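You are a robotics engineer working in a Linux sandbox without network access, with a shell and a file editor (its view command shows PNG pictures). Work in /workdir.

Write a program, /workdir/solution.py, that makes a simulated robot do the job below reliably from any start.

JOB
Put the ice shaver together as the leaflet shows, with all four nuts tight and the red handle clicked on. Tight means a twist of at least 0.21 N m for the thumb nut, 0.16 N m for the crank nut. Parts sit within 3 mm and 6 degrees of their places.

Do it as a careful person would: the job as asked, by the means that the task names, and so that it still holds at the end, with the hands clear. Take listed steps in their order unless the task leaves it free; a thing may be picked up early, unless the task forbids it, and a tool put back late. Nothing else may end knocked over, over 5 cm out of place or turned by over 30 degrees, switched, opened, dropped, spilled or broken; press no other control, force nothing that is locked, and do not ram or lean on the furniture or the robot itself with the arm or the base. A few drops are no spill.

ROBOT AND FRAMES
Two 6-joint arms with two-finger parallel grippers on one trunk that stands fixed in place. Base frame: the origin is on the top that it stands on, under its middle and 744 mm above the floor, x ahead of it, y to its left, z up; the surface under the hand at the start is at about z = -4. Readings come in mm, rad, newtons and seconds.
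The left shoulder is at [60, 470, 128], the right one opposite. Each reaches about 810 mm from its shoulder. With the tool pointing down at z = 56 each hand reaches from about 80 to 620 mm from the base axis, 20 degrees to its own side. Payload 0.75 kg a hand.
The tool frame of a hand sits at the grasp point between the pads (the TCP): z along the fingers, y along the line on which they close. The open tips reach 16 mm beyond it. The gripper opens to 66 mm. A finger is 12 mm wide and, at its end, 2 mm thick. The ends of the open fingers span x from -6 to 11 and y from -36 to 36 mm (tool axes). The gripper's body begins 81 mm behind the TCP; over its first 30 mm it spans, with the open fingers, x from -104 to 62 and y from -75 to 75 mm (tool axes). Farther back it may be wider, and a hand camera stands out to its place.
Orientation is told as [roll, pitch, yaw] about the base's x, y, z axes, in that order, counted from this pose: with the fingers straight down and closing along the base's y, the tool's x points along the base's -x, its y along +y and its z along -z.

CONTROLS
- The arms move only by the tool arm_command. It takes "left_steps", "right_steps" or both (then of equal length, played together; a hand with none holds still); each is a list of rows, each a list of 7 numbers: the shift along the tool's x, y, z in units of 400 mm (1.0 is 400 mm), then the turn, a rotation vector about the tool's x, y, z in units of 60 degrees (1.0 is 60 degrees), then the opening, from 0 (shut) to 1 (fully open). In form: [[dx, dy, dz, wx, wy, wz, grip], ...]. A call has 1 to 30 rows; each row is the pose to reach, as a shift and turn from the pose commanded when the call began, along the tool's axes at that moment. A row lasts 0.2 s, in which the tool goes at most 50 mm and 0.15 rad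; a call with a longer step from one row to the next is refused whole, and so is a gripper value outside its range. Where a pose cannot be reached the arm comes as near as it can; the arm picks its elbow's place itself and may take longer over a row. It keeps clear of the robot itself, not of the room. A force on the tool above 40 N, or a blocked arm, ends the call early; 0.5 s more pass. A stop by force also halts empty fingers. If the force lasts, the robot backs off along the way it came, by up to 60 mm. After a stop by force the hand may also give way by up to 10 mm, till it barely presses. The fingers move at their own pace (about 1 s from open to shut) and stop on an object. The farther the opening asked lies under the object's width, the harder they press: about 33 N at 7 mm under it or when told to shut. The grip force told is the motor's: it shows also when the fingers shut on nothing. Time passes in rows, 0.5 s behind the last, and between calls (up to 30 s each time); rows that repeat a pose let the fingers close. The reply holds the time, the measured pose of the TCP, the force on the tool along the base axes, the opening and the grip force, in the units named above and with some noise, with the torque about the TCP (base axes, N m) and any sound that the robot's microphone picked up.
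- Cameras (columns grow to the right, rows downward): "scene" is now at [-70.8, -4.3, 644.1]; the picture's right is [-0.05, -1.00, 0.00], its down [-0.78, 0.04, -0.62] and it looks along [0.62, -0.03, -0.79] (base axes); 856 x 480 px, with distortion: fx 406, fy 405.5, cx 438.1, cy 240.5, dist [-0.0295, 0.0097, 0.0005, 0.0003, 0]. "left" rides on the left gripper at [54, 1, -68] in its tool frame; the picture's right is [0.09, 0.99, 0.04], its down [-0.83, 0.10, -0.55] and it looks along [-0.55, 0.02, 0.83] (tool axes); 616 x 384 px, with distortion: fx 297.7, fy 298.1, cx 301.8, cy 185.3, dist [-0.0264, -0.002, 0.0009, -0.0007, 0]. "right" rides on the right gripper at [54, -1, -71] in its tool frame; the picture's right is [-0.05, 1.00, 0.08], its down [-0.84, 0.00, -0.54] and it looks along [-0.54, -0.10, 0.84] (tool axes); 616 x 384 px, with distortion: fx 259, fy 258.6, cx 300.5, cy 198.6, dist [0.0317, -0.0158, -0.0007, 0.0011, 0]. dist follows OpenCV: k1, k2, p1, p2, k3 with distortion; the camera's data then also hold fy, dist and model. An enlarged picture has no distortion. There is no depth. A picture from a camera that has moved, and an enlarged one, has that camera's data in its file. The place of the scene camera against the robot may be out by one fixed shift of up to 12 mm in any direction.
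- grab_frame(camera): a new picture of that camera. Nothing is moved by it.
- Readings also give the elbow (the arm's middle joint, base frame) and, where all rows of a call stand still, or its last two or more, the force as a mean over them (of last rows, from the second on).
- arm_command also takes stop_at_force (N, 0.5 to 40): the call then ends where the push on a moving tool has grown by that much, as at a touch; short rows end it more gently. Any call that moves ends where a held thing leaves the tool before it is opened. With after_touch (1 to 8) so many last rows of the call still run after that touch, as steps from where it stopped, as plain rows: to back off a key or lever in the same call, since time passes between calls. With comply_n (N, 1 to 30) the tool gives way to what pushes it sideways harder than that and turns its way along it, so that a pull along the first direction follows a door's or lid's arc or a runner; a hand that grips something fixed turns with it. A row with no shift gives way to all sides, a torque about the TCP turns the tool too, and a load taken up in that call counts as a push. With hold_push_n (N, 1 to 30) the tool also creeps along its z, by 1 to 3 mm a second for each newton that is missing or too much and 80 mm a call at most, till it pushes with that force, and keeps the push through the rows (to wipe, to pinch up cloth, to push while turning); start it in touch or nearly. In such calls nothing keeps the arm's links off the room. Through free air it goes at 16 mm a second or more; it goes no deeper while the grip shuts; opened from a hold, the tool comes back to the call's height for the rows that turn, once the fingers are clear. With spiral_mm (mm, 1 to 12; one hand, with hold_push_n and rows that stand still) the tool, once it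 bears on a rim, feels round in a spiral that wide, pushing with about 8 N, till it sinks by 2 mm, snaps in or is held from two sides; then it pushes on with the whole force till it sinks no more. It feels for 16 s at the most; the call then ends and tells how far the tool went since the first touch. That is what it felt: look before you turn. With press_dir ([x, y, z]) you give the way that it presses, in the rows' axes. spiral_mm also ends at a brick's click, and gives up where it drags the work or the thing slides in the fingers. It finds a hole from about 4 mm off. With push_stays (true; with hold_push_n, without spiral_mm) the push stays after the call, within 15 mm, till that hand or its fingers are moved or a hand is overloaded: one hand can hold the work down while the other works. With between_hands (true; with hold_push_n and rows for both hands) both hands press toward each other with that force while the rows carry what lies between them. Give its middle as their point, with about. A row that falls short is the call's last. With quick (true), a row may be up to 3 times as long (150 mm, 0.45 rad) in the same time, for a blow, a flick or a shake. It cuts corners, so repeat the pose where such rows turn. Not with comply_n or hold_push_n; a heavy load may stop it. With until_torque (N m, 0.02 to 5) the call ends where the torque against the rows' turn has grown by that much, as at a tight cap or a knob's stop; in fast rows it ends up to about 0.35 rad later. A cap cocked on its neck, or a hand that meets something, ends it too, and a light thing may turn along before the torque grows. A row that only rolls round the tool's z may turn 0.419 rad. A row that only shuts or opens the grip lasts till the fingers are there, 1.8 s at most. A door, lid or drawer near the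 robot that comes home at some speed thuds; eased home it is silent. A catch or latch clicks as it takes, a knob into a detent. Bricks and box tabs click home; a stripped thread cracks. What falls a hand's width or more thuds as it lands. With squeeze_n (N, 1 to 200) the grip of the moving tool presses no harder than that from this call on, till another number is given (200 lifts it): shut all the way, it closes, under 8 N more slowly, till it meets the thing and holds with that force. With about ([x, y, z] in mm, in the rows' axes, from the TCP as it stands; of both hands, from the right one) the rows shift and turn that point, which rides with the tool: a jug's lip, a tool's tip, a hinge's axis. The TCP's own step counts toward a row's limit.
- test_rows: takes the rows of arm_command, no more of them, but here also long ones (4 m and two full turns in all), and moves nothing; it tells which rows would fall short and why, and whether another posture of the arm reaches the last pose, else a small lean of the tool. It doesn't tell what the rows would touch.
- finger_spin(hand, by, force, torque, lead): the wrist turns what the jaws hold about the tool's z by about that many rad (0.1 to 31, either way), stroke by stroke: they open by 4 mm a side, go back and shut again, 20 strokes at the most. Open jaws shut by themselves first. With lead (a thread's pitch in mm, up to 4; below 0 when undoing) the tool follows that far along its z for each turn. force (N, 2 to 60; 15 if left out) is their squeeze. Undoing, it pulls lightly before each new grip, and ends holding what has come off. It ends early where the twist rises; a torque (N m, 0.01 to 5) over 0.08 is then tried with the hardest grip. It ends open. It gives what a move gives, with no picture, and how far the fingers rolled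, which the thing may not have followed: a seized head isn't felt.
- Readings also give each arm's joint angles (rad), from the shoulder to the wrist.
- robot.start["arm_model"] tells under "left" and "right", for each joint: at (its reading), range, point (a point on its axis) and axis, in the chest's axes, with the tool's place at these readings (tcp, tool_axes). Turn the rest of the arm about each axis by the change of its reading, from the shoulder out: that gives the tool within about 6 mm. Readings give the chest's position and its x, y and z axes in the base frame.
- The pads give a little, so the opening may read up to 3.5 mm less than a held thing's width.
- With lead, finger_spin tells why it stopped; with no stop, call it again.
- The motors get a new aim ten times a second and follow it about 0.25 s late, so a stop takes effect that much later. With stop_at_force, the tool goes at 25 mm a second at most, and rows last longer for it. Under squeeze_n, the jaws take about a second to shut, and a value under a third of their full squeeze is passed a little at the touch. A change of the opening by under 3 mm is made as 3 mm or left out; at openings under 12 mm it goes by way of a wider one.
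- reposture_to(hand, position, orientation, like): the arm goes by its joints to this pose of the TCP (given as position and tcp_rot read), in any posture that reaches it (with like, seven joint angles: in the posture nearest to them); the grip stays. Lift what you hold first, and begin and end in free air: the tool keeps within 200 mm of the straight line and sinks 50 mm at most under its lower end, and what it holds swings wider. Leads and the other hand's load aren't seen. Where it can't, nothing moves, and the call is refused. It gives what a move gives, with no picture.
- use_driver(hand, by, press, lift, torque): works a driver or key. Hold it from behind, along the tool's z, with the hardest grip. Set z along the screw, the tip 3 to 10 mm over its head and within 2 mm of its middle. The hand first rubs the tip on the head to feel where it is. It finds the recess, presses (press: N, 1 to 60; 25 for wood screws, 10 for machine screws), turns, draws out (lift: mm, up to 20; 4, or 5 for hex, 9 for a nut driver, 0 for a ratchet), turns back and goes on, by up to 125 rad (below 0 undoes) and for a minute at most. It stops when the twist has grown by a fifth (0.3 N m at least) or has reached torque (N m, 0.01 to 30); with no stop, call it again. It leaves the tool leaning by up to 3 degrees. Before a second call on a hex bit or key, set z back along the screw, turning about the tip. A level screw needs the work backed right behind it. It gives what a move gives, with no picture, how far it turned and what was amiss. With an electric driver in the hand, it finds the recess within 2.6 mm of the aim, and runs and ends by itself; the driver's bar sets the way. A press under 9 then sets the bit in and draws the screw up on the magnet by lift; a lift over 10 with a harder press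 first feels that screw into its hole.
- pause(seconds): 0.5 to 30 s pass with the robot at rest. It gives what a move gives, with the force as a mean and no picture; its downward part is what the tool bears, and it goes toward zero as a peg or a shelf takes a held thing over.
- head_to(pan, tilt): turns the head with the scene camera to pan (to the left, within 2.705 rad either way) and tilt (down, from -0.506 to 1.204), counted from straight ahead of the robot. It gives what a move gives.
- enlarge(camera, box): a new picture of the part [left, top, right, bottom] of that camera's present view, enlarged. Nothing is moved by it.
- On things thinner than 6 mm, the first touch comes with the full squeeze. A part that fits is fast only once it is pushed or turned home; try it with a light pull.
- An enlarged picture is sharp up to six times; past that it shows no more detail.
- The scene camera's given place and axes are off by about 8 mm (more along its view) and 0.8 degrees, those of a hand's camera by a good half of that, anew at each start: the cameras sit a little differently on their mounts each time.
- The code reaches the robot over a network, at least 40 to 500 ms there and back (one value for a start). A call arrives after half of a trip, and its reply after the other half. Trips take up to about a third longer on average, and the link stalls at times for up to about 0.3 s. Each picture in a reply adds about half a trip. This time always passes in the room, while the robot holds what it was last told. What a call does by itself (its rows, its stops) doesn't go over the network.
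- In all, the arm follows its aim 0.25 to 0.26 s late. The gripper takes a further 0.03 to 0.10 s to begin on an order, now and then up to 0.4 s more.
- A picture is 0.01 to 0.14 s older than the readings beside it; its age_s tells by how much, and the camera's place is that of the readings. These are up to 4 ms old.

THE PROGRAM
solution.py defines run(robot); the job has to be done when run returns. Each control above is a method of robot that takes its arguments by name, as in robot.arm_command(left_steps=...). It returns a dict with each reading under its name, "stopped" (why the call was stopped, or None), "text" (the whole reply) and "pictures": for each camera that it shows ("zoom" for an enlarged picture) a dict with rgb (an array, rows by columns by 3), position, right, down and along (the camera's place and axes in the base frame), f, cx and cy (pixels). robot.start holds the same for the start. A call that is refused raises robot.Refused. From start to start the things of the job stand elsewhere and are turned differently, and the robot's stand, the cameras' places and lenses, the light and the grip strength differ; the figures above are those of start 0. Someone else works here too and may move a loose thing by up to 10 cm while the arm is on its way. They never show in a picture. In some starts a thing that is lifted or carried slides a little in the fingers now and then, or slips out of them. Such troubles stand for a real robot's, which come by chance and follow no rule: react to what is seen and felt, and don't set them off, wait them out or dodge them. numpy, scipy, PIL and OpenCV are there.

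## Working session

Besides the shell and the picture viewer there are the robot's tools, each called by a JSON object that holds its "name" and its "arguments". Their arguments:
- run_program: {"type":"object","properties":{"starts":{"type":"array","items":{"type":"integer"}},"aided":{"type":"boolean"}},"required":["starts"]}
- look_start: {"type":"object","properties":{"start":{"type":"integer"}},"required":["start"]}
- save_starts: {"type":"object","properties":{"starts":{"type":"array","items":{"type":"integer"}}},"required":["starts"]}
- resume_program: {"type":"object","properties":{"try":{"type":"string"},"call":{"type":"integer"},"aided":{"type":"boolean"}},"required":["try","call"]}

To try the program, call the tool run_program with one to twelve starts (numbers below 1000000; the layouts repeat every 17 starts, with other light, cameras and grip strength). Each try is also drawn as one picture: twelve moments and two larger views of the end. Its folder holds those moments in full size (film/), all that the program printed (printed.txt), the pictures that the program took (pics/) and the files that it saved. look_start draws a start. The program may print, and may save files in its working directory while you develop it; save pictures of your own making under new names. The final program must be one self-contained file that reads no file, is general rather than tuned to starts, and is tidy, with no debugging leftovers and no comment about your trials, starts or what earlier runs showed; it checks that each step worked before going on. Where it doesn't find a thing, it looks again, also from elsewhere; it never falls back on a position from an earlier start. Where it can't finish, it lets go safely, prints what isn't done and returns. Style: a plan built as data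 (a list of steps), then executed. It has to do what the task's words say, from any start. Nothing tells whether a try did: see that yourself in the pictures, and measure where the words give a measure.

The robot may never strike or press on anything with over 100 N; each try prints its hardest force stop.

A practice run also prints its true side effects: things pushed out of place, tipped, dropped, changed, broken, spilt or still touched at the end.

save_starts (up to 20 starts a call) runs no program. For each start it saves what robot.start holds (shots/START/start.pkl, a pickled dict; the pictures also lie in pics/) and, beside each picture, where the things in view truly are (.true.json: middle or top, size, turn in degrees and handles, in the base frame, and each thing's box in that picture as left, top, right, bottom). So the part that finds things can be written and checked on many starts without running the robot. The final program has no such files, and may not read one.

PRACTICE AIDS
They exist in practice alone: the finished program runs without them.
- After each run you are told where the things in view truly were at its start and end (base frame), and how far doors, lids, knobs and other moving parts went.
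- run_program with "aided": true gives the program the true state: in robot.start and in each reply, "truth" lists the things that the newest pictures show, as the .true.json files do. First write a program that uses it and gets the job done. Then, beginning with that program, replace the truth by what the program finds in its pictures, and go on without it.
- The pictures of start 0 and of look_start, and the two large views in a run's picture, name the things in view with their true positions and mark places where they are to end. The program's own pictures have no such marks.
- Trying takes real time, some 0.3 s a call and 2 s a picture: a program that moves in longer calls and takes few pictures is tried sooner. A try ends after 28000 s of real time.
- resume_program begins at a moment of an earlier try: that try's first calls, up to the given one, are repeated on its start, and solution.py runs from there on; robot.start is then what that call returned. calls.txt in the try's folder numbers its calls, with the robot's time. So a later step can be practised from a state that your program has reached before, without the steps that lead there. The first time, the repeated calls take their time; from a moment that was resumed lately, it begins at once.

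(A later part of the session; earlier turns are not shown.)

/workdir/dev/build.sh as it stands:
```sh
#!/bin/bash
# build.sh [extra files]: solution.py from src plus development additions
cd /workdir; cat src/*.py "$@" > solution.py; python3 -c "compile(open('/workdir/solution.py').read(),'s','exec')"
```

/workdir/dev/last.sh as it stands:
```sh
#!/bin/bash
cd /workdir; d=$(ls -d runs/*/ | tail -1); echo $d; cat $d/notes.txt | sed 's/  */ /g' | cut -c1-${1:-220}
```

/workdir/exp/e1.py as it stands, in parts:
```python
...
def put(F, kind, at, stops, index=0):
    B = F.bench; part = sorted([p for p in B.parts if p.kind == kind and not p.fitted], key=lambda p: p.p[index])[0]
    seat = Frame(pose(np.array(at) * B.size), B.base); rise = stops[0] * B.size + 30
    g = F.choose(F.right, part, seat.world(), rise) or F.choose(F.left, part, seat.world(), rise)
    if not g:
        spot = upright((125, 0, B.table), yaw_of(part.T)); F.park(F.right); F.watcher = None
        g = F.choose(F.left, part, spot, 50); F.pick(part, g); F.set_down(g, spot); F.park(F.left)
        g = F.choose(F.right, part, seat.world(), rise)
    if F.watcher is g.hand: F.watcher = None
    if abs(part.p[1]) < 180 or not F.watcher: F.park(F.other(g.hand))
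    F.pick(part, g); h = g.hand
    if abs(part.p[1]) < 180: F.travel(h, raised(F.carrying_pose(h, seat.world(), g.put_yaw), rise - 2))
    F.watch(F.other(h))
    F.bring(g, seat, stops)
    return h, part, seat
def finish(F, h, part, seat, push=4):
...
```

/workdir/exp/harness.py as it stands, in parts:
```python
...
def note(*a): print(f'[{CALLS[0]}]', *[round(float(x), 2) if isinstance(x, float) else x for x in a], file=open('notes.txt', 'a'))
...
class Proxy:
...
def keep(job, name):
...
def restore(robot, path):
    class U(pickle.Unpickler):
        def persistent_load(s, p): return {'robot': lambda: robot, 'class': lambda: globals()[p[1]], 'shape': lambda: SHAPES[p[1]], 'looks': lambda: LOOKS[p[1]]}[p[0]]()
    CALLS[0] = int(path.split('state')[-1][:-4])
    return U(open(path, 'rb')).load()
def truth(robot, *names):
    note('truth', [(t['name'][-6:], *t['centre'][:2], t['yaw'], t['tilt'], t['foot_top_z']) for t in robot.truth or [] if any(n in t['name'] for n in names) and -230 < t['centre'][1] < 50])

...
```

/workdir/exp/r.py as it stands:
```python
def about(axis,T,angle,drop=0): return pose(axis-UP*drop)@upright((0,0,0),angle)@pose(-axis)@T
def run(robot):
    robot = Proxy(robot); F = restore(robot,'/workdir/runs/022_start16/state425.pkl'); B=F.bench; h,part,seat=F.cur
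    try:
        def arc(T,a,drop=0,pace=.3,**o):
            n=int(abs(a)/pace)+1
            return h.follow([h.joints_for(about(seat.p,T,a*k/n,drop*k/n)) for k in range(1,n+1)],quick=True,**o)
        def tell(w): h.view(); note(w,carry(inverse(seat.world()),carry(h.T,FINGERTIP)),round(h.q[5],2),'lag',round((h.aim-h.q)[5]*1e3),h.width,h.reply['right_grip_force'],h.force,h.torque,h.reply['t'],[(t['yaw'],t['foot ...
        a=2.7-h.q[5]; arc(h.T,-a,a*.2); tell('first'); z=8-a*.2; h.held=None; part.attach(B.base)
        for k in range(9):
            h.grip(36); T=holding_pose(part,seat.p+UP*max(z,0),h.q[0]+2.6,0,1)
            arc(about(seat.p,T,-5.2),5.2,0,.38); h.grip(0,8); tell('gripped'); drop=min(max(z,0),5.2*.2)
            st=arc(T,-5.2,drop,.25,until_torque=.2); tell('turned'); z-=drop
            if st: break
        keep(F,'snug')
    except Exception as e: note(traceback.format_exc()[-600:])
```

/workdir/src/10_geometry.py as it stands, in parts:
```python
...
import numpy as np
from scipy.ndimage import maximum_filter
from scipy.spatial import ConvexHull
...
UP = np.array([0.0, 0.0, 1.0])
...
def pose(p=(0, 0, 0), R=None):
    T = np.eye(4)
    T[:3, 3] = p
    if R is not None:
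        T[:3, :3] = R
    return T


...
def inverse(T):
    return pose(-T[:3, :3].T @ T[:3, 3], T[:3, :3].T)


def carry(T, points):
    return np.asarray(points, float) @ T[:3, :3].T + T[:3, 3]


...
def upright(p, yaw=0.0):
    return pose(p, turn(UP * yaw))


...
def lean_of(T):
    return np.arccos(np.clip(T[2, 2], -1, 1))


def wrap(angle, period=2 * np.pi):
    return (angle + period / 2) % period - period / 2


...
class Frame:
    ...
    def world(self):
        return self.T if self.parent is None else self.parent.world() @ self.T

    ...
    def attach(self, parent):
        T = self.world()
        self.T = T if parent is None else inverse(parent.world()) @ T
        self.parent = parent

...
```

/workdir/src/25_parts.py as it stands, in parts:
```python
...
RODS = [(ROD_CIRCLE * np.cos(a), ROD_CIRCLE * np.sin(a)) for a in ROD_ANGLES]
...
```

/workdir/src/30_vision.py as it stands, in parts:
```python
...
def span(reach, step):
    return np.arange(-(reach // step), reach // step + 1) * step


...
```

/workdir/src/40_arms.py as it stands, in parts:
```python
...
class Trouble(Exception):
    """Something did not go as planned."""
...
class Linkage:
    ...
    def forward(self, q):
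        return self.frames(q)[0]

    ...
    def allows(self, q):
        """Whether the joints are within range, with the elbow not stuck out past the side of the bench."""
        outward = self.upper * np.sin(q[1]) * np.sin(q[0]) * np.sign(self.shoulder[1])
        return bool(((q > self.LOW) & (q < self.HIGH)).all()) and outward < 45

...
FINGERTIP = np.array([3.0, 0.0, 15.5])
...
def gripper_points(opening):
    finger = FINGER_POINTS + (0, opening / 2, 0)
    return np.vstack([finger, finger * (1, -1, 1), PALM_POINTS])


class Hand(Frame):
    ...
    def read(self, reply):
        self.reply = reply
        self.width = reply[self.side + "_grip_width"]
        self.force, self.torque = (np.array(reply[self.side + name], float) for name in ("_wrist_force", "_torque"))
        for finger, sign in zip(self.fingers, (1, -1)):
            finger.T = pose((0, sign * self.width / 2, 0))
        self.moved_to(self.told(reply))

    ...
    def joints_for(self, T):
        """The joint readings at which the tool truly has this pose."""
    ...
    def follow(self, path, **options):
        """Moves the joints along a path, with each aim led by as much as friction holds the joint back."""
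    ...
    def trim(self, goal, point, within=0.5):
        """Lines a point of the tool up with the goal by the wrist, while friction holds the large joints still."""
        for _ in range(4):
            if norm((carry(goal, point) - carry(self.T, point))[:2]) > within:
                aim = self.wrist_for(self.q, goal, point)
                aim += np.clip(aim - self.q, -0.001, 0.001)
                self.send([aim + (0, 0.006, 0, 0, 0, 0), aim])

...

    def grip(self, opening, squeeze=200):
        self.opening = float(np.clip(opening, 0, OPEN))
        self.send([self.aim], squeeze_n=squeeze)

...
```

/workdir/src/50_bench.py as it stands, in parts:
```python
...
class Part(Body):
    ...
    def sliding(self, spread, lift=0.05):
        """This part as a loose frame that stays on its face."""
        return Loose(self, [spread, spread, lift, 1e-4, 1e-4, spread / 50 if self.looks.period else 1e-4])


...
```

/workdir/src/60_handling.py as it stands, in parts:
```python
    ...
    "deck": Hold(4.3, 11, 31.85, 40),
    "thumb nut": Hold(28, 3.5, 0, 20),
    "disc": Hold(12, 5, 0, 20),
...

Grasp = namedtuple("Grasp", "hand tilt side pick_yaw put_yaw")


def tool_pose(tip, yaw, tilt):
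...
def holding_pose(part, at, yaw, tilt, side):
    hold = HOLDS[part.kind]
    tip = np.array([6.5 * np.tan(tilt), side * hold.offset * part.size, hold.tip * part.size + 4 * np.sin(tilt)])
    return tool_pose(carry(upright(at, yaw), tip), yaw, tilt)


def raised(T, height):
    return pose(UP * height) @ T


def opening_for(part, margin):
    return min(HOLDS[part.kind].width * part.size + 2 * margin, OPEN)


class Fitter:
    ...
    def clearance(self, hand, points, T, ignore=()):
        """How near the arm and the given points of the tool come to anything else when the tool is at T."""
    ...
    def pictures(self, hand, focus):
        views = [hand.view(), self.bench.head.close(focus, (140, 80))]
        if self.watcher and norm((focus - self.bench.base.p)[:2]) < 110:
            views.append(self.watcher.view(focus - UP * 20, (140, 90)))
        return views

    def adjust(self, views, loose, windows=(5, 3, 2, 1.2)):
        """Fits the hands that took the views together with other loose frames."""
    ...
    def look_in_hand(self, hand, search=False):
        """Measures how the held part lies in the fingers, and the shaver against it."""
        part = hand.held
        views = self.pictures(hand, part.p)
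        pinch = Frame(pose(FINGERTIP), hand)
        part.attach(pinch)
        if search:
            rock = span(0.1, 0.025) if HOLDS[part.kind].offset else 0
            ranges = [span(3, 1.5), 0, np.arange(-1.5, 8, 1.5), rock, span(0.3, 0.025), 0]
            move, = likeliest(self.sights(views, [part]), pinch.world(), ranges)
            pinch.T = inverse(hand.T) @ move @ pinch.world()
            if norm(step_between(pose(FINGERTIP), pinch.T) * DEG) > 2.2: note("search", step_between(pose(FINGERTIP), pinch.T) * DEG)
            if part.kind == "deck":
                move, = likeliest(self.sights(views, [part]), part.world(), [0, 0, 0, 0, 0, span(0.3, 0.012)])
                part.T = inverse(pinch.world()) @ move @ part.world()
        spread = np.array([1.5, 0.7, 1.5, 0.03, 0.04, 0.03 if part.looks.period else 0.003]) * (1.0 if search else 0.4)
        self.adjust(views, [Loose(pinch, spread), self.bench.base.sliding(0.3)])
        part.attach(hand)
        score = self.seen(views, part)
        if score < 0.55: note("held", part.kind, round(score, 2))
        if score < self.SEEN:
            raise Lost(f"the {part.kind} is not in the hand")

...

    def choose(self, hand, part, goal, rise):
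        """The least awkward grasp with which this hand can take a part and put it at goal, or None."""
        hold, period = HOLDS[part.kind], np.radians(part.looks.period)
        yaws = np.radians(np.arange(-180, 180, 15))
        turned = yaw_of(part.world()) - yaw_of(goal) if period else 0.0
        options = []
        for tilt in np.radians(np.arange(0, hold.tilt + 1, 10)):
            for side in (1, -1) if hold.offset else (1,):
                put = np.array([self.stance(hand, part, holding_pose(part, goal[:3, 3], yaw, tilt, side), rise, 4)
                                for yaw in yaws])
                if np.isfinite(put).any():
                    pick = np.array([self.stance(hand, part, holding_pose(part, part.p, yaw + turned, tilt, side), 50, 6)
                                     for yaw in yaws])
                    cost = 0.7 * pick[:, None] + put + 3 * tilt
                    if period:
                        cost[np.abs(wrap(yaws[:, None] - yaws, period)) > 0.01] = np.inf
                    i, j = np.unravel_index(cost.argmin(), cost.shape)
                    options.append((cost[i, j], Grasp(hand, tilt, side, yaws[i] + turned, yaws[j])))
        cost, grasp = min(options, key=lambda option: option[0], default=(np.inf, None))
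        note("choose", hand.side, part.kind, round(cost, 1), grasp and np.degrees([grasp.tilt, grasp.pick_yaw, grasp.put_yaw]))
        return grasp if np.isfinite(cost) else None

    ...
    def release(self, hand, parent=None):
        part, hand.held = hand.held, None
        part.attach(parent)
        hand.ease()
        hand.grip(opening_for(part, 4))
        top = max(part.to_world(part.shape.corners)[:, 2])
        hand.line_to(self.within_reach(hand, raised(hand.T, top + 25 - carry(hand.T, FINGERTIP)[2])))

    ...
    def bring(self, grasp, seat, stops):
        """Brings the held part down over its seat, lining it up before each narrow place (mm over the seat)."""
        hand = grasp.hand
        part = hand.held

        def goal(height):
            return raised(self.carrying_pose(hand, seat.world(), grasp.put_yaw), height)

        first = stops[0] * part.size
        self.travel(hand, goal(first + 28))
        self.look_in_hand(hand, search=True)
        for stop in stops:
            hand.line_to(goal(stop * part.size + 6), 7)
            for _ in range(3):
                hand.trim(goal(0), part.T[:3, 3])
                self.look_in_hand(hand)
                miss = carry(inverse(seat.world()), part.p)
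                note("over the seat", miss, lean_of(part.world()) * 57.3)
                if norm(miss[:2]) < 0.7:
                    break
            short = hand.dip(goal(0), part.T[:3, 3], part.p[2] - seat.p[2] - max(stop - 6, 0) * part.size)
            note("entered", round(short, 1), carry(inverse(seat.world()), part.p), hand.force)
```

```bash
cd /workdir; dev/last.sh 400
```

```text
runs/024_start16/
[427] first [-0.93 -0.05 9.84] 2.64 lag 7 26.4 23.9 [4.5 6.6 1.6] [0. 0.22 0.11] 512.1 [(-104.0, -3.0), (64.0, 108.0)]
[429] o)
 ~~~~~^^^^^^^^^^^^^^
 File "solution.py", line 785, in send
 self.read(self.robot.arm_command(**{self.side + "_steps": rows.tolist()}, **options))
 ~~~~~~~~~~~~~~~~~~~~~~^^^^^^^^^^^^^^^^^^^^^^^^^^^^^^^^^^^^^^^^^^^^^^^^^^^^
 File "solution.py", line 1390, in call
 r = getattr(s.robot, name)(**k)
 ~~~~~~~~~~~~^^
Refused: row 1 steps farther than a row can; nothing moved
```

```bash
cd /workdir; sed -i 's/5.2,0,.38)/5.2,0,.28)/' exp/r.py; dev/build.sh exp/harness.py exp/e1.py exp/r.py
```

```text
(no output)
```

{"name": "resume_program", "arguments": {"try": "022_start16", "call": 425, "aided": true}}

```text
start 16: the program ran to its end; ended at 644 s after 65 calls; force stops 0; side effects: shaver nut2 is still touched; picture: runs/025_start16/film.png
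truly, at the start (base frame, mm): shaver base middle [384.0, -79.0, 55.0], turned -104.0 degrees; steel ice cup middle [309.0, 69.0, 31.0], turned -121.0 degrees; shaver leg middle [470.0, 309.0, 45.0], turned -155.0 degrees; shaver leg middle [424.0, 298.0, 45.0], turned -117.0 degrees; shaver leg middle [368.0, 272.0, 45.0], turned -110.0 degrees; shaver deck middle [436.0, 174.0, 18.0], turned 93.0 degrees; grating disc middle [457.0, -280.0, 13.0], turned -127.0 degrees; ice chamber middle [461.0, -383.0, 36.0], turned -100.0 degrees; spiked pusher middle [461.0, -450.0, 64.0], turned 128.0 degrees; chamber head middle [385.0, -363.0, 16.0], turned -113.0 degrees; brass bush middle [392.0, -276.0, 16.0], turned -91.0 degrees; crank arm middle [327.0, -303.0, 26.0], turned -89.0 degrees; thumb nut middle [281.0, 274.0, 12.0], turned -50.0 degrees; thumb nut middle [284.0, 215.0, 12.0], turned 155.0 degrees; thumb nut middle [333.0, -381.0, 12.0], turned 33.0 degrees; crank nut middle [308.0, 140.0, 12.0], turned 139.0 degrees
truly, at the end (base frame, mm): shaver base middle [384.0, -79.0, 55.0], turned -104.0 degrees; steel ice cup middle [385.0, -77.0, 39.0], turned -138.0 degrees; shaver leg middle [333.0, -133.0, 53.0], turned 100.0 degrees; shaver leg middle [364.0, -8.0, 53.0], turned 124.0 degrees; shaver leg middle [456.0, -97.0, 53.0], turned 129.0 degrees; shaver deck middle [379.0, -62.0, 106.0], turned 16.0 degrees; grating disc middle [457.0, -280.0, 13.0], turned -127.0 degrees; ice chamber middle [461.0, -383.0, 36.0], turned -100.0 degrees; spiked pusher middle [461.0, -450.0, 64.0], turned 128.0 degrees; chamber head middle [385.0, -363.0, 16.0], turned -113.0 degrees; brass bush middle [392.0, -276.0, 16.0], turned -91.0 degrees; crank arm middle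 [327.0, -303.0, 26.0], turned -89.0 degrees; thumb nut middle [282.0, 274.0, 12.0], turned -50.0 degrees; thumb nut middle [284.0, 215.0, 12.0], turned 155.0 degrees; thumb nut middle [333.0, -132.0, 108.0], turned 29.0 degrees; crank nut middle [309.0, 140.0, 12.0], turned 139.0 degrees
```

```bash
cd /workdir; dev/last.sh 400
```

```text
runs/025_start16/
[427] first [-0.96 -0.06 9.89] 2.65 lag 5 26.4 23.9 [4.6 6.5 2.6] [-0.03 0.32 0.11] 512.1 [(-104.0, -3.0), (64.0, 108.0)]
[431] gripped [-0.76 0.91 9.39] -2.61 lag -1 27.0 6.6 [7. 8.6 0.4] [0.04 0.16 0.07] 519.1 [(-104.0, -3.0), (64.0, 108.0)]
[434] turned [-0.72 -0.23 10.4 ] 2.58 lag 6 27.0 6.5 [6.9 6.5 2.1] [0.12 0.03 0.09] 524.5 [(-104.0, -3.0), (128.0, 107.0)]
[438] gripped [0.16 0.3 8.81] -2.63 lag 1 27.0 6.3 [5.8 7.9 0.4] [ 0.03 -0.11 -0.07] 531.3 [(-104.0, -3.0), (128.0, 107.0)]
[441] turned [-0.23 -0.18 8.45] 2.56 lag 7 27.0 6.6 [5.1 7.6 0.2] [ 0.03 -0.07 0.17] 539.6 [(-104.0, -3.0), (-170.0, 106.0)]
[445] gripped [ 0.47 -0.75 7.67] -2.63 lag -2 27.0 6.6 [5.1 7.9 0. ] [0.03 0.08 0. ] 546.3 [(-104.0, -3.0), (-170.0, 106.0)]
[448] turned [0.38 0.03 6.78] 2.56 lag 10 27.0 6.2 [6.8 7.5 1.1] [-0.13 0.08 0.1 ] 554.9 [(-104.0, -3.0), (-109.0, 105.0)]
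[452] gripped [ 0.49 -0.62 6.29] -2.63 lag -4 27.3 6.2 [ 3.9 5.3 -1.5] [0.06 0.12 0.05] 561.8 [(-104.0, -3.0), (-109.0, 105.0)]
[455] turned [0.51 0.06 5.6 ] 2.56 lag 5 27.3 6.6 [ 7.2 7.5 -0.5] [0.05 0.08 0.09] 569.2 [(-104.0, -3.0), (-47.0, 104.0)]
[459] gripped [ 0.41 -0.66 5.5 ] -2.63 lag -3 27.3 6.9 [3.7 7.6 0.3] [0.09 0.02 0.02] 576.0 [(-104.0, -3.0), (-47.0, 104.0)]
[462] turned [0.45 0.16 4.88] 2.55 lag 14 27.3 6.8 [6.6 8.3 1.3] [-0.15 0.05 0.14] 584.7 [(-104.0, -3.0), (16.0, 103.0)]
[466] gripped [ 0.69 -1.29 3.69] -2.63 lag -4 27.6 6.7 [5. 7.8 0.6] [-0.13 0.03 -0.15] 591.5 [(-104.0, -3.0), (16.0, 103.0)]
[469] turned [0.93 0.05 3.15] 2.56 lag 10 27.6 6.6 [1.9 0.9 0.6] [-0.02 -0.17 0.14] 599.7 [(-104.0, -3.0), (81.0, 102.0)]
[473] gripped [-0.59 0.58 2.9 ] -2.63 lag -2 27.6 7.2 [ 6.5 7.8 -0.3] [-0.01 0.08 0.02] 606.5 [(-104.0, -3.0), (81.0, 102.0)]
[476] turned [1.9 0.11 2.17] 2.57 lag 2 27.0 6.3 [ 6. 3.9 -0.3] [0.09 0.08 0.13] 614.7 [(-104.0, -3.0), (158.0, 101.0)]
[480] gripped [ 0.3 -0.21 3.11] -2.63 lag -3 27.0 6.1 [ 3.6 5.5 -0.1] [0.13 0.04 0.03] 621.5 [(-104.0, -3.0), (158.0, 101.0)]
[483] turned [-0.41 0.05 1.76] 2.55 lag 12 27.6 7.8 [2.9 2.8 0.2] [0.08 0.02 0.18] 629.3 [(-104.0, -3.0), (30.0, 101.0)]
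[487] gripped [-0.05 0.08 2.47] -2.63 lag 0 27.3 6.8 [5.2 7.5 0.9] [-0.15 0.09 -0.03] 636.1 [(-104.0, -3.0), (30.0, 101.0)]
[490] turned [-2.81 -0.51 2.39] 2.56 lag 10 27.6 8.4 [4.8 5.2 0.2] [ 0.08 -0.01 0.17] 644.3 [(-104.0, -3.0), (29.0, 101.0)]
[490] === STATE snug t 644.3 cpu 1
```

```bash
cd /workdir; python3 - <<'EOF'
s=open('exp/r.py').read()
s=s.replace('022_start16/state425','025_start16/state490')
i=s.index("        a=2.7-h.q[5]"); j=s.index("    except")
s=s[:i]+'''        h.grip(36); T=holding_pose(part,seat.p,h.q[0],0,1)
        arc(about(seat.p,T,-2.6),2.6,0,.28)
        for k in range(3): arc(about(seat.p,T,-.05*k),-.05); tell('free')
        h.grip(0); tell('gripped')
        for k in range(3,26): arc(about(seat.p,T,-.05*k),-.05); tell('t')
'''+s[j:]
open('exp/r.py','w').write(s)
EOF
dev/build.sh exp/harness.py exp/e1.py exp/r.py
```

```text
(no output)
```

{"name": "resume_program", "arguments": {"try": "025_start16", "call": 490, "aided": true}}

```text
start 16: the program ran to its end; ended at 672 s after 56 calls; force stops 0; side effects: shaver nut2 is still touched; picture: runs/026_start16/film.png
truly, at the start (base frame, mm): shaver base middle [384.0, -79.0, 55.0], turned -104.0 degrees; steel ice cup middle [309.0, 69.0, 31.0], turned -121.0 degrees; shaver leg middle [470.0, 309.0, 45.0], turned -155.0 degrees; shaver leg middle [424.0, 298.0, 45.0], turned -117.0 degrees; shaver leg middle [368.0, 272.0, 45.0], turned -110.0 degrees; shaver deck middle [436.0, 174.0, 18.0], turned 93.0 degrees; grating disc middle [457.0, -280.0, 13.0], turned -127.0 degrees; ice chamber middle [461.0, -383.0, 36.0], turned -100.0 degrees; spiked pusher middle [461.0, -450.0, 64.0], turned 128.0 degrees; chamber head middle [385.0, -363.0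, 16.0], turned -113.0 degrees; brass bush middle [392.0, -276.0, 16.0], turned -91.0 degrees; crank arm middle [327.0, -303.0, 26.0], turned -89.0 degrees; thumb nut middle [281.0, 274.0, 12.0], turned -50.0 degrees; thumb nut middle [284.0, 215.0, 12.0], turned 155.0 degrees; thumb nut middle [333.0, -381.0, 12.0], turned 33.0 degrees; crank nut middle [308.0, 140.0, 12.0], turned 139.0 degrees
truly, at the end (base frame, mm): shaver base middle [384.0, -79.0, 55.0], turned -104.0 degrees; steel ice cup middle [385.0, -77.0, 39.0], turned -138.0 degrees; shaver leg middle [333.0, -133.0, 53.0], turned 100.0 degrees; shaver leg middle [364.0, -8.0, 53.0], turned 124.0 degrees; shaver leg middle [456.0, -97.0, 53.0], turned 129.0 degrees; shaver deck middle [379.0, -62.0, 106.0], turned 16.0 degrees; grating disc middle [457.0, -280.0, 13.0], turned -127.0 degrees; ice chamber middle [461.0, -383.0, 36.0], turned -100.0 degrees; spiked pusher middle [461.0, -450.0, 64.0], turned 128.0 degrees; chamber head middle [385.0, -363.0, 16.0], turned -113.0 degrees; brass bush middle [392.0, -276.0, 16.0], turned -91.0 degrees; crank arm middle [327.0, -303.0, 26.0], turned -89.0 degrees; thumb nut middle [282.0, 274.0, 12.0], turned -50.0 degrees; thumb nut middle [284.0, 215.0, 12.0], turned 155.0 degrees; thumb nut middle [333.0, -132.0, 108.0], turned 21.0 degrees; crank nut middle [309.0, 140.0, 12.0], turned 139.0 degrees
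```

```bash
cd /workdir; dev/last.sh 400
```

```text
runs/026_start16/
[494] free [-1.13 0.33 2.61] 0.01 lag 9 35.6 0.1 [6.8 8.9 0.3] [-0.14 0.04 0.11] 648.7 [(-104.0, -3.0), (29.0, 101.0)]
[496] free [ 0.24 -0.16 1.97] 0.06 lag 6 35.6 0.1 [ 5.5 6.8 -0.3] [ 0.04 -0.04 0.09] 649.6 [(-104.0, -3.0), (29.0, 101.0)]
[498] free [ 0.26 -0.6 5.09] 0.1 lag 14 35.6 0.1 [ 0.1 -1. -4.7] [ 0. -0.09 0.12] 650.5 [(-104.0, -3.0), (29.0, 101.0)]
[500] gripped [-0.58 -0.1 5.81] 0.11 lag 9 26.4 23.9 [-0.7 0.2 1. ] [-0.21 -0.15 0.17] 651.9 [(-104.0, -3.0), (29.0, 101.0)]
[502] t [-0.61 -0.38 6.06] 0.15 lag 21 26.4 24.1 [6.5 8.4 0.9] [-0.1 0.12 0.35] 652.8 [(-104.0, -3.0), (27.0, 101.0)]
[504] t [-0.73 0.13 5.87] 0.2 lag 18 26.4 24.4 [ 0.4 -0.4 5.8] [0.02 0.24 0.39] 653.6 [(-104.0, -3.0), (25.0, 101.0)]
[506] t [-0.74 -0.02 5.57] 0.24 lag 22 26.4 23.7 [-1.6 -3.3 7. ] [-0.09 -0.09 0.48] 654.5 [(-104.0, -3.0), (24.0, 101.0)]
[508] t [-0.25 -0.35 5.78] 0.3 lag 20 26.7 23.7 [0.7 0.4 5.2] [ 0.06 -0.07 0.5 ] 655.3 [(-104.0, -3.0), (22.0, 101.0)]
[510] t [-0.29 -0.11 5.52] 0.35 lag 16 26.7 23.9 [ 0.6 -0.6 5.9] [-0.05 0.13 0.38] 656.1 [(-104.0, -3.0), (22.0, 101.0)]
[512] t [-0.58 0.2 5.32] 0.4 lag 17 27.0 24.1 [-0.6 -2.5 5.8] [-0.02 0.12 0.38] 657.0 [(-104.0, -3.0), (22.0, 101.0)]
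[514] t [-0.89 0.24 5.1 ] 0.45 lag 14 27.0 24.3 [-4.1 -6.3 5.6] [0.03 0.06 0.31] 657.8 [(-104.0, -3.0), (22.0, 101.0)]
[516] t [-0.59 -0.02 4.73] 0.5 lag 13 27.0 24.0 [-3.2 -4.8 5.1] [-0.03 0.11 0.28] 658.8 [(-104.0, -3.0), (22.0, 101.0)]
[518] t [-0.46 0.29 4.58] 0.55 lag 11 27.0 23.8 [-2.5 -2.2 5.8] [-0.04 0.14 0.23] 659.6 [(-104.0, -3.0), (22.0, 101.0)]
[520] t [-0.64 0.54 4.36] 0.61 lag 8 27.0 24.0 [0.7 0.4 5.3] [-0.08 0.14 0.23] 660.5 [(-104.0, -3.0), (22.0, 101.0)]
[522] t [-0.68 0.83 4.53] 0.65 lag 10 26.7 24.1 [-0.3 -1.7 4. ] [0.08 0.03 0.2 ] 661.3 [(-104.0, -3.0), (22.0, 101.0)]
[524] t [-0.85 0.93 4.08] 0.7 lag 14 26.7 24.4 [1.1 2.8 8.7] [-0.16 0.22 0.21] 662.1 [(-104.0, -3.0), (22.0, 101.0)]
[526] t [-0.62 1.16 4.19] 0.75 lag 14 26.7 24.1 [5.1 7.7 1.3] [ 0.04 -0.02 0.34] 663.0 [(-104.0, -3.0), (22.0, 101.0)]
[528] t [-0.63 0.45 4.25] 0.79 lag 22 26.4 24.3 [8.7 9.4 1.1] [-0.16 -0.02 0.42] 663.8 [(-104.0, -3.0), (22.0, 101.0)]
[530] t [-0.32 -0.09 4.14] 0.84 lag 22 26.7 24.1 [ 2.6 3.9 -0.4] [ 0.15 -0.17 0.48] 664.7 [(-104.0, -3.0), (21.0, 101.0)]
[532] t [-0.33 -0.14 4.22] 0.9 lag 17 27.0 24.4 [3.3 4.1 0.6] [-0.01 0.15 0.39] 665.5 [(-104.0, -3.0), (21.0, 101.0)]
[534] t [-0.4 -0.12 4.01] 0.94 lag 20 27.0 24.7 [ 1.9 3.1 -0.1] [ 0.09 -0.05 0.38] 666.4 [(-104.0, -3.0), (21.0, 101.0)]
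[536] t [-0.4 -0.1 3.98] 0.99 lag 18 27.0 23.5 [3.9 6.1 0.6] [-0.05 -0.01 0.36] 667.4 [(-104.0, -3.0), (21.0, 101.0)]
[538] t [-0.28 0.01 4.12] 1.04 lag 19 27.0 23.5 [-6.5 -8. -0.5] [ 0.12 -0.08 0.3 ] 668.3 [(-104.0, -3.0), (21.0, 101.0)]
[540] t [-0.5 0.52 4.13] 1.1 lag 16 27.0 24.1 [6.5 6.4 2.1] [-0.09 0.15 0.28] 669.1 [(-104.0, -3.0), (21.0, 101.0)]
[542] t [-0.46 0.48 4.32] 1.14 lag 19 27.0 23.7 [6.5 7.9 2. ] [-0.13 -0.01 0.27] 670.0 [(-104.0, -3.0), (21.0, 101.0)]
[544] t [-0.24 0.75 4.04] 1.19 lag 17 26.7 23.5 [6.4 7.6 0.9] [-0.15 0.06 0.27] 670.8 [(-104.0, -3.0), (21.0, 101.0)]
[546] t [-0.24 0.26 3.93] 1.25 lag 15 26.4 23.6 [ 4.5 4.3 -1.1] [ 0.25 -0.03 0.2 ] 671.6 [(-104.0, -3.0), (21.0, 101.0)]
```

```bash
cd /workdir; cat >> src/60_handling.py <<'EOF'

    # screwing

    def stroke_for(self, hand, part, at, ignore=()):
        """The most upright long stroke with which this hand can turn a nut, or None."""
        way = at - hand.linkage.shoulder
        yaws = np.arctan2(way[1], way[0]) + span(2.6, 0.1)
        points = gripper_points(opening_for(part, 4))
        for tilt in np.radians([0, 6, 12, 18, 24]):
            poses = [holding_pose(part, at, yaw, tilt, 1) for yaw in yaws]
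            joints = [hand.joints_for(raised(T, 9)) for T in poses]
            free = [hand.linkage.allows(q) and q[2] > 0.5 and self.clearance(hand, points, T, [part, *ignore]) > 1.5
                    for q, T in zip(joints, poses)]
            runs, count = label(free)
            run = max((yaws[runs == k + 1] for k in range(count)), key=len, default=[])
            if len(run) > 17:
                return Stroke(tilt, run[-1], run[0])
        return None

    def twist(self, hand, axis, start, angle, drop=0.0):
        """Turns the tool from the pose start clockwise about an upright axis."""
        count = int(abs(angle) / (0.25 if lean_of(start) > np.pi - 0.07 else 0.12)) + 1
        poses = [upright(axis - UP * drop * share, -angle * share) @ pose(-axis) @ start
                 for share in np.arange(1, count + 1) / count]
        stopped = hand.follow([hand.joints_for(T) for T in poses], quick=True)
        if stopped:
            raise Trouble(f"the {hand.side} arm stopped: {stopped}")
        return poses[-1]

    def tighten(self, hand, part, seat, stroke, torque):
        """Turns a nut in small steps with a firm grip. Tells whether it came tight."""
        hand.grip(opening_for(part, 4))
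        T = holding_pose(part, part.p, stroke.last, stroke.tilt, 1)
        T = self.twist(hand, seat.p, T, -1.4)
        idle = []
        for _ in range(3):
            T = self.twist(hand, seat.p, T, 0.04)
            idle.append(hand.twisting())
        hand.grip(0)
        seen=[]
        for _ in range(24):
            T = self.twist(hand, seat.p, T, 0.035)
            seen.append(hand.twisting())
            if hand.twisting() - np.mean(idle) > torque + 0.09:
                break
        note("tighten", np.array(idle), np.array(seen))
        return hand.twisting() - np.mean(idle) > torque + 0.09

    def screw(self, grasp, seat, stroke, pitch, torque):
        hand = grasp.hand
        part, lead = hand.held, pitch / (2 * np.pi)
        angle = wrap(grasp.put_yaw - stroke.last - 2.8) + 2.8
        height = part.p[2] - seat.p[2]
        self.twist(hand, seat.p, hand.T, angle, lead * angle + 1)
        hand.held = None
        part.attach(self.bench.base)
        part.T = raised(seat.T, height - lead * angle)
        angle, unseen = stroke.first - stroke.last, 5.0
        for _ in range(int(90 / angle)):
            hand.grip(opening_for(part, 4))
            self.twist(hand, seat.p, holding_pose(part, part.p, stroke.last, stroke.tilt, 1), -angle)
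            if unseen > 4:
                views = self.pictures(hand, part.middle)
                self.adjust(views, [part.sliding(0.2, 1.0), self.bench.base.sliding(0.4)])
                note("nut", self.seen(views, part), carry(inverse(seat.world()), part.p), hand.force); truth(self.robot, 'nut')
                unseen = 0.0
            start = holding_pose(part, part.p, stroke.first, stroke.tilt, 1)
            hand.trim(start, FINGERTIP, 1.2)
            hand.grip(0, 12)
            height = part.p[2] - seat.p[2]
            drop = np.clip(height, 0, lead * angle)
            self.twist(hand, seat.p, start, angle, drop)
            part.T, unseen = raised(seat.T, height - drop), unseen + angle
            if height - drop < 0.3 and self.tighten(hand, part, seat, stroke, torque):
                return
        raise Trouble(f"the {part.kind} does not come tight")
EOF
python3 - <<'EOF'
p='/workdir/src/60_handling.py'; s=open(p).read()
s=s.replace('''pick_yaw put_yaw")
''','''pick_yaw put_yaw")
Stroke = namedtuple("Stroke", "tilt first last")
''')
s=s.replace("def choose(self, hand, part, goal, rise):","def choose(self, hand, part, goal, rise, tilts=None):").replace("for tilt in np.radians(np.arange(0, hold.tilt + 1, 10)):","for tilt in tilts or np.radians(np.arange(0, hold.tilt + 1, 10)):")
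s=s.replace("rock, span(0.3, 0.025), 0]","rock, 0 if 'nut' in part.kind else span(0.3, 0.025), 0]").replace("* (1.0 if search else 0.4)\n","* (1.0 if search else 0.4)\n        if 'nut' in part.kind: spread[3:] = 0.004\n")
open(p,'w').write(s)
p='/workdir/src/10_geometry.py'; s=open(p).read()
s=s.replace("import maximum_filter","import label, maximum_filter")
open(p,'w').write(s)
p='/workdir/src/40_arms.py'; s=open(p).read()
s=s.replace('''    def grip(self''','''    def twisting(self):
        """The torque against a clockwise turn of the tool."""
        return -self.torque @ self.linkage.forward(self.q)[:3, 2]

    def grip(self''')
open(p,'w').write(s)
p='/workdir/exp/e1.py'; s=open(p).read()
s=s.replace("    g = F.choose(F.right, part, seat.world(), rise) or F.choose(F.left, part, seat.world(), rise)\n","""    tilts = None
    if 'nut' in kind:
        F.stroke = F.stroke_for(F.right, part, seat.p, F.left.bodies); tilts = [F.stroke.tilt]; rise -= 15; note('stroke', np.degrees(F.stroke))
    g = F.choose(F.right, part, seat.world(), rise, tilts) or (not tilts and F.choose(F.left, part, seat.world(), rise))
""").replace("        g = F.choose(F.right, part, seat.world(), rise)\n","        g = F.choose(F.right, part, seat.world(), rise, tilts)\n")
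s=s.replace("    F.bring(g, seat, stops)\n","    F.bring(g, seat, stops); F.g = g\n")
s+='''def nut(F, kind, at, stop, pitch, torque):
    h, part, seat = put(F, kind, at, (stop,), 1); F.cur = (h, part, seat); keep(F, 'on')
    F.screw(F.g, seat, F.stroke, pitch, torque); h.held = part; F.release(h, F.bench.base); part.fitted = True; keep(F, kind)
'''
open(p,'w').write(s)
EOF
sed -i 's/self.travel(hand, goal(first + 28))/self.travel(hand, self.within_reach(hand, goal(first + 28)))/' src/60_handling.py
sed -i 's/F.travel(h, raised(F.carrying_pose(h, seat.world(), g.put_yaw), rise - 2))/F.travel(h, F.within_reach(h, raised(F.carrying_pose(h, seat.world(), g.put_yaw), stops[0] * B.size + 28)))/' exp/e1.py
cat > exp/r.py <<'EOF'
def run(robot):
    robot = Proxy(robot); F = restore(robot,'/workdir/runs/025_start16/state490.pkl'); B=F.bench; h,part,seat=F.cur
    try:
        part.T=seat.T.copy(); st=F.stroke_for(h,part,seat.p,F.left.bodies); note(np.degrees(st)); F.tighten(h,part,seat,st,.21); h.held=part; F.release(h,B.base); part.fitted=True
        nut(F,'thumb nut',(*RODS[0],103),14,1.25,.21)
        nut(F,'thumb nut',(*RODS[1],103),14,1.25,.21)
    except Exception as e: note(traceback.format_exc()[-600:])
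EOF
dev/build.sh exp/harness.py exp/e1.py exp/r.py
```

```text
(no output)
```

{"name": "resume_program", "arguments": {"try": "025_start16", "call": 490, "aided": true}}

```text
start 16: the program ran to its end; ended at 656 s after 11 calls; force stops 0; side effects: none; picture: runs/027_start16/film.png
truly, at the start (base frame, mm): shaver base middle [384.0, -79.0, 55.0], turned -104.0 degrees; steel ice cup middle [309.0, 69.0, 31.0], turned -121.0 degrees; shaver leg middle [470.0, 309.0, 45.0], turned -155.0 degrees; shaver leg middle [424.0, 298.0, 45.0], turned -117.0 degrees; shaver leg middle [368.0, 272.0, 45.0], turned -110.0 degrees; shaver deck middle [436.0, 174.0, 18.0], turned 93.0 degrees; grating disc middle [457.0, -280.0, 13.0], turned -127.0 degrees; ice chamber middle [461.0, -383.0, 36.0], turned -100.0 degrees; spiked pusher middle [461.0, -450.0, 64.0], turned 128.0 degrees; chamber head middle [385.0, -363.0, 16.0], turned -113.0 degrees; brass bush middle [392.0, -276.0, 16.0], turned -91.0 degrees; crank arm middle [327.0, -303.0, 26.0], turned -89.0 degrees; thumb nut middle [281.0, 274.0, 12.0], turned -50.0 degrees; thumb nut middle [284.0, 215.0, 12.0], turned 155.0 degrees; thumb nut middle [333.0, -381.0, 12.0], turned 33.0 degrees; crank nut middle [308.0, 140.0, 12.0], turned 139.0 degrees
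truly, at the end (base frame, mm): shaver base middle [384.0, -79.0, 55.0], turned -104.0 degrees; steel ice cup middle [385.0, -77.0, 39.0], turned -138.0 degrees; shaver leg middle [333.0, -133.0, 53.0], turned 100.0 degrees; shaver leg middle [364.0, -8.0, 53.0], turned 124.0 degrees; shaver leg middle [456.0, -97.0, 53.0], turned 129.0 degrees; shaver deck middle [379.0, -62.0, 106.0], turned 16.0 degrees; grating disc middle [457.0, -280.0, 13.0], turned -127.0 degrees; ice chamber middle [461.0, -383.0, 36.0], turned -100.0 degrees; spiked pusher middle [461.0, -450.0, 64.0], turned 128.0 degrees; chamber head middle [385.0, -363.0, 16.0], turned -113.0 degrees; brass bush middle [392.0, -276.0, 16.0], turned -91.0 degrees; crank arm middle [327.0, -303.0, 26.0], turned -89.0 degrees; thumb nut middle [282.0, 274.0, 12.0], turned -50.0 degrees; thumb nut middle [284.0, 215.0, 12.0], turned 155.0 degrees; thumb nut middle [333.0, -132.0, 108.0], turned 25.0 degrees; crank nut middle [309.0, 140.0, 12.0], turned 139.0 degrees
```

```bash
cd /workdir; dev/last.sh 260
```

```text
runs/027_start16/
[490] [ 0. 192.62 -93.86]
[498] tighten [0.07 0.14 0.1 ] [0.32 0.44]
[501] (F,'thumb nut',(*RODS[0],103),14,1.25,.21)
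 ~~~^^^^^^^^^^^^^^^^^^^^^^^^^^^^^^^^^^^^^^^^^^
 File "solution.py", line 1542, in nut
 h, part, seat = put(F, kind, at, (stop,), 1); F.cur = (h, part, seat); keep(F, 'on')
 ~~~^^^^^^^^^^^^^^^^^^^^^^^^^
 File "solution.py", line 1521, in put
 F.stroke = F.stroke_for(F.right, part, seat.p, F.left.bodies); tilts = [F.stroke.tilt]; rise -= 15; note('stroke', np.degrees(F.stroke))
 ^^^^^^^^^^^^^
AttributeError: 'NoneType' object has no attribute 'tilt'
```

```bash
cd /workdir; sed -i 's/Hold(28, 3.5, 0/Hold(28, 4.5, 0/; s/\[part, \*ignore\]) > 1.5/[part, *ignore]) > 1/' src/60_handling.py; dev/build.sh exp/harness.py exp/e1.py exp/r.py
```

```text
(no output)
```

{"name": "resume_program", "arguments": {"try": "025_start16", "call": 490, "aided": true}}

```text
start 16: the program ran to its end; ended at 861 s after 161 calls; force stops 0; side effects: the hand isn't clear of shaver leg2; picture: runs/028_start16/film.png
truly, at the start (base frame, mm): shaver base middle [384.0, -79.0, 55.0], turned -104.0 degrees; steel ice cup middle [309.0, 69.0, 31.0], turned -121.0 degrees; shaver leg middle [470.0, 309.0, 45.0], turned -155.0 degrees; shaver leg middle [424.0, 298.0, 45.0], turned -117.0 degrees; shaver leg middle [368.0, 272.0, 45.0], turned -110.0 degrees; shaver deck middle [436.0, 174.0, 18.0], turned 93.0 degrees; grating disc middle [457.0, -280.0, 13.0], turned -127.0 degrees; ice chamber middle [461.0, -383.0, 36.0], turned -100.0 degrees; spiked pusher middle [461.0, -450.0, 64.0], turned 128.0 degrees; chamber head middle [385.0, -363.0, 16.0], turned -113.0 degrees; brass bush middle [392.0, -276.0, 16.0], turned -91.0 degrees; crank arm middle [327.0, -303.0, 26.0], turned -89.0 degrees; thumb nut middle [281.0, 274.0, 12.0], turned -50.0 degrees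; thumb nut middle [284.0, 215.0, 12.0], turned 155.0 degrees; thumb nut middle [333.0, -381.0, 12.0], turned 33.0 degrees; crank nut middle [308.0, 140.0, 12.0], turned 139.0 degrees
truly, at the end (base frame, mm): shaver base middle [387.0, -88.0, 55.0], turned -112.0 degrees; steel ice cup middle [389.0, -87.0, 39.0], turned -146.0 degrees; shaver leg middle [329.0, -134.0, 53.0], turned 92.0 degrees; shaver leg middle [378.0, -15.0, 53.0], turned 115.0 degrees; shaver leg middle [456.0, -117.0, 53.0], turned 120.0 degrees; shaver deck middle [385.0, -71.0, 106.0], turned 8.0 degrees; grating disc middle [457.0, -280.0, 13.0], turned -127.0 degrees; ice chamber middle [461.0, -383.0, 36.0], turned -100.0 degrees; spiked pusher middle [461.0, -450.0, 64.0], turned 128.0 degrees; chamber head middle [385.0, -363.0, 16.0], turned -113.0 degrees; brass bush middle [392.0, -276.0, 16.0], turned -91.0 degrees; crank arm middle [327.0, -303.0, 26.0], turned -89.0 degrees; thumb nut middle [282.0, 274.0, 12.0], turned -50.0 degrees; thumb nut middle [456.0, -116.0, 108.0], turned -80.0 degrees; thumb nut middle [329.0, -133.0, 108.0], turned 18.0 degrees; crank nut middle [309.0, 140.0, 12.0], turned 139.0 degrees
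```

```bash
cd /workdir; dev/last.sh 200 | grep -v truth
```

```text
runs/028_start16/
[490] [ 0. 192.62 -93.86]
[497] tighten [0.08 0.07 0.09] [0.38]
[500] stroke [ 0. 185.57 -100.91]
[500] choose right thumb nut inf [ 0. -180. -180.]
[502] choose left thumb nut 1.2 [ 0. -60. -45.]
[507] seen thumb nut 0.48
[510] seen thumb nut 0.45
[511] at grasp 0.8 [ 0.49 0.79 -0.84 0.17 -0.03 -0.08]
[512] gripped 27.0 28.0 24.9
[515] fit left[ 0.2 -0.5 -0.2 -0.1 0. -0. ] pinch[-1.5 0. 1.7 0. -0.1 -0. ] base[ 0.3 -0.1 0. -0. 0. 0. ]
[515] held thumb nut 0.44
[518] held thumb nut 0.53
[520] set down 2.4 [ 0.78 0.59 -0.09] 0.16
[528] choose right thumb nut 6.0 [ 0. 45. 0.]
[538] at grasp -1.7 [ 0.13 -0.8 1.66 -0.04 -0. -0.15]
[539] gripped 26.7 28.0 24.4
[542] held thumb nut 0.54
[548] localise left 0.04 0.58 [ 0.31 0.09 -0.41 -0.04 0.03 -0.02]
[553] held thumb nut 0.52
[560] over the seat [ 0.07 0.06 18.72] 0.68
[561] entered 1.0 [ 0.13 -0.3 9.03] [-9.4 -8.5 0.5]
[561] === STATE on t 728.2 cpu 5
[568] nut 0.52 [ 0.07 -0.12 8.42] [-3.1 -2.5 -3.9]
[578] nut 0.51 [ 0.1 -0.11 7.37] [ 9.7 10.4 0.8]
[587] nut 0.48 [-0.11 -0.14 6.45] [14. 14.4 2.3]
[596] nut 0.51 [-0.02 -0.18 5.41] [10.8 11.1 1.7]
[606] nut 0.48 [ 0.06 -0.2 4.43] [10.1 11.2 0.7]
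[616] nut 0.52 [-0. -0.22 3.41] [10.8 11.4 0.5]
[627] nut 0.55 [ 0.09 -0.28 2.26] [12.9 14.6 1.6]
[638] nut 0.56 [ 0.01 -0.17 1.37] [ 0.7 2.4 -3.4]
[648] nut 0.57 [-0.07 -0.13 0.63] [ 9.6 10.3 1.6]
[651] !! arm_command stopped in row 12 (right hand): the held thing left the tool; the commanded pose is now the measured one ['stopped in row 12 (right hand): the held thing left the tool; the comman
[651] e "solution.py", line 1543, in nut
 F.screw(F.g, seat, F.stroke, pitch, torque); h.held = part; F.release(h, F.bench.base); part.fitted = True; keep(F, kind)
 ~~~~~~~^^^^^^^^^^^^^^^^^^^^^^^^^^^^^^^^^^^^
 File "solution.py", line 1446, in screw
 self.twist(hand, seat.p, start, angle, drop)
 ~~~~~~~~~~^^^^^^^^^^^^^^^^^^^^^^^^^^^^^^^^^^
 File "solution.py", line 1401, in twist
 raise Trouble(f"the {hand.side} arm stopped: {stopped}")
<run_path>.Trouble: the right arm stopped: stopped in row 12 (right hand): the held thing left the tool; the commanded pose is now the measured one
```

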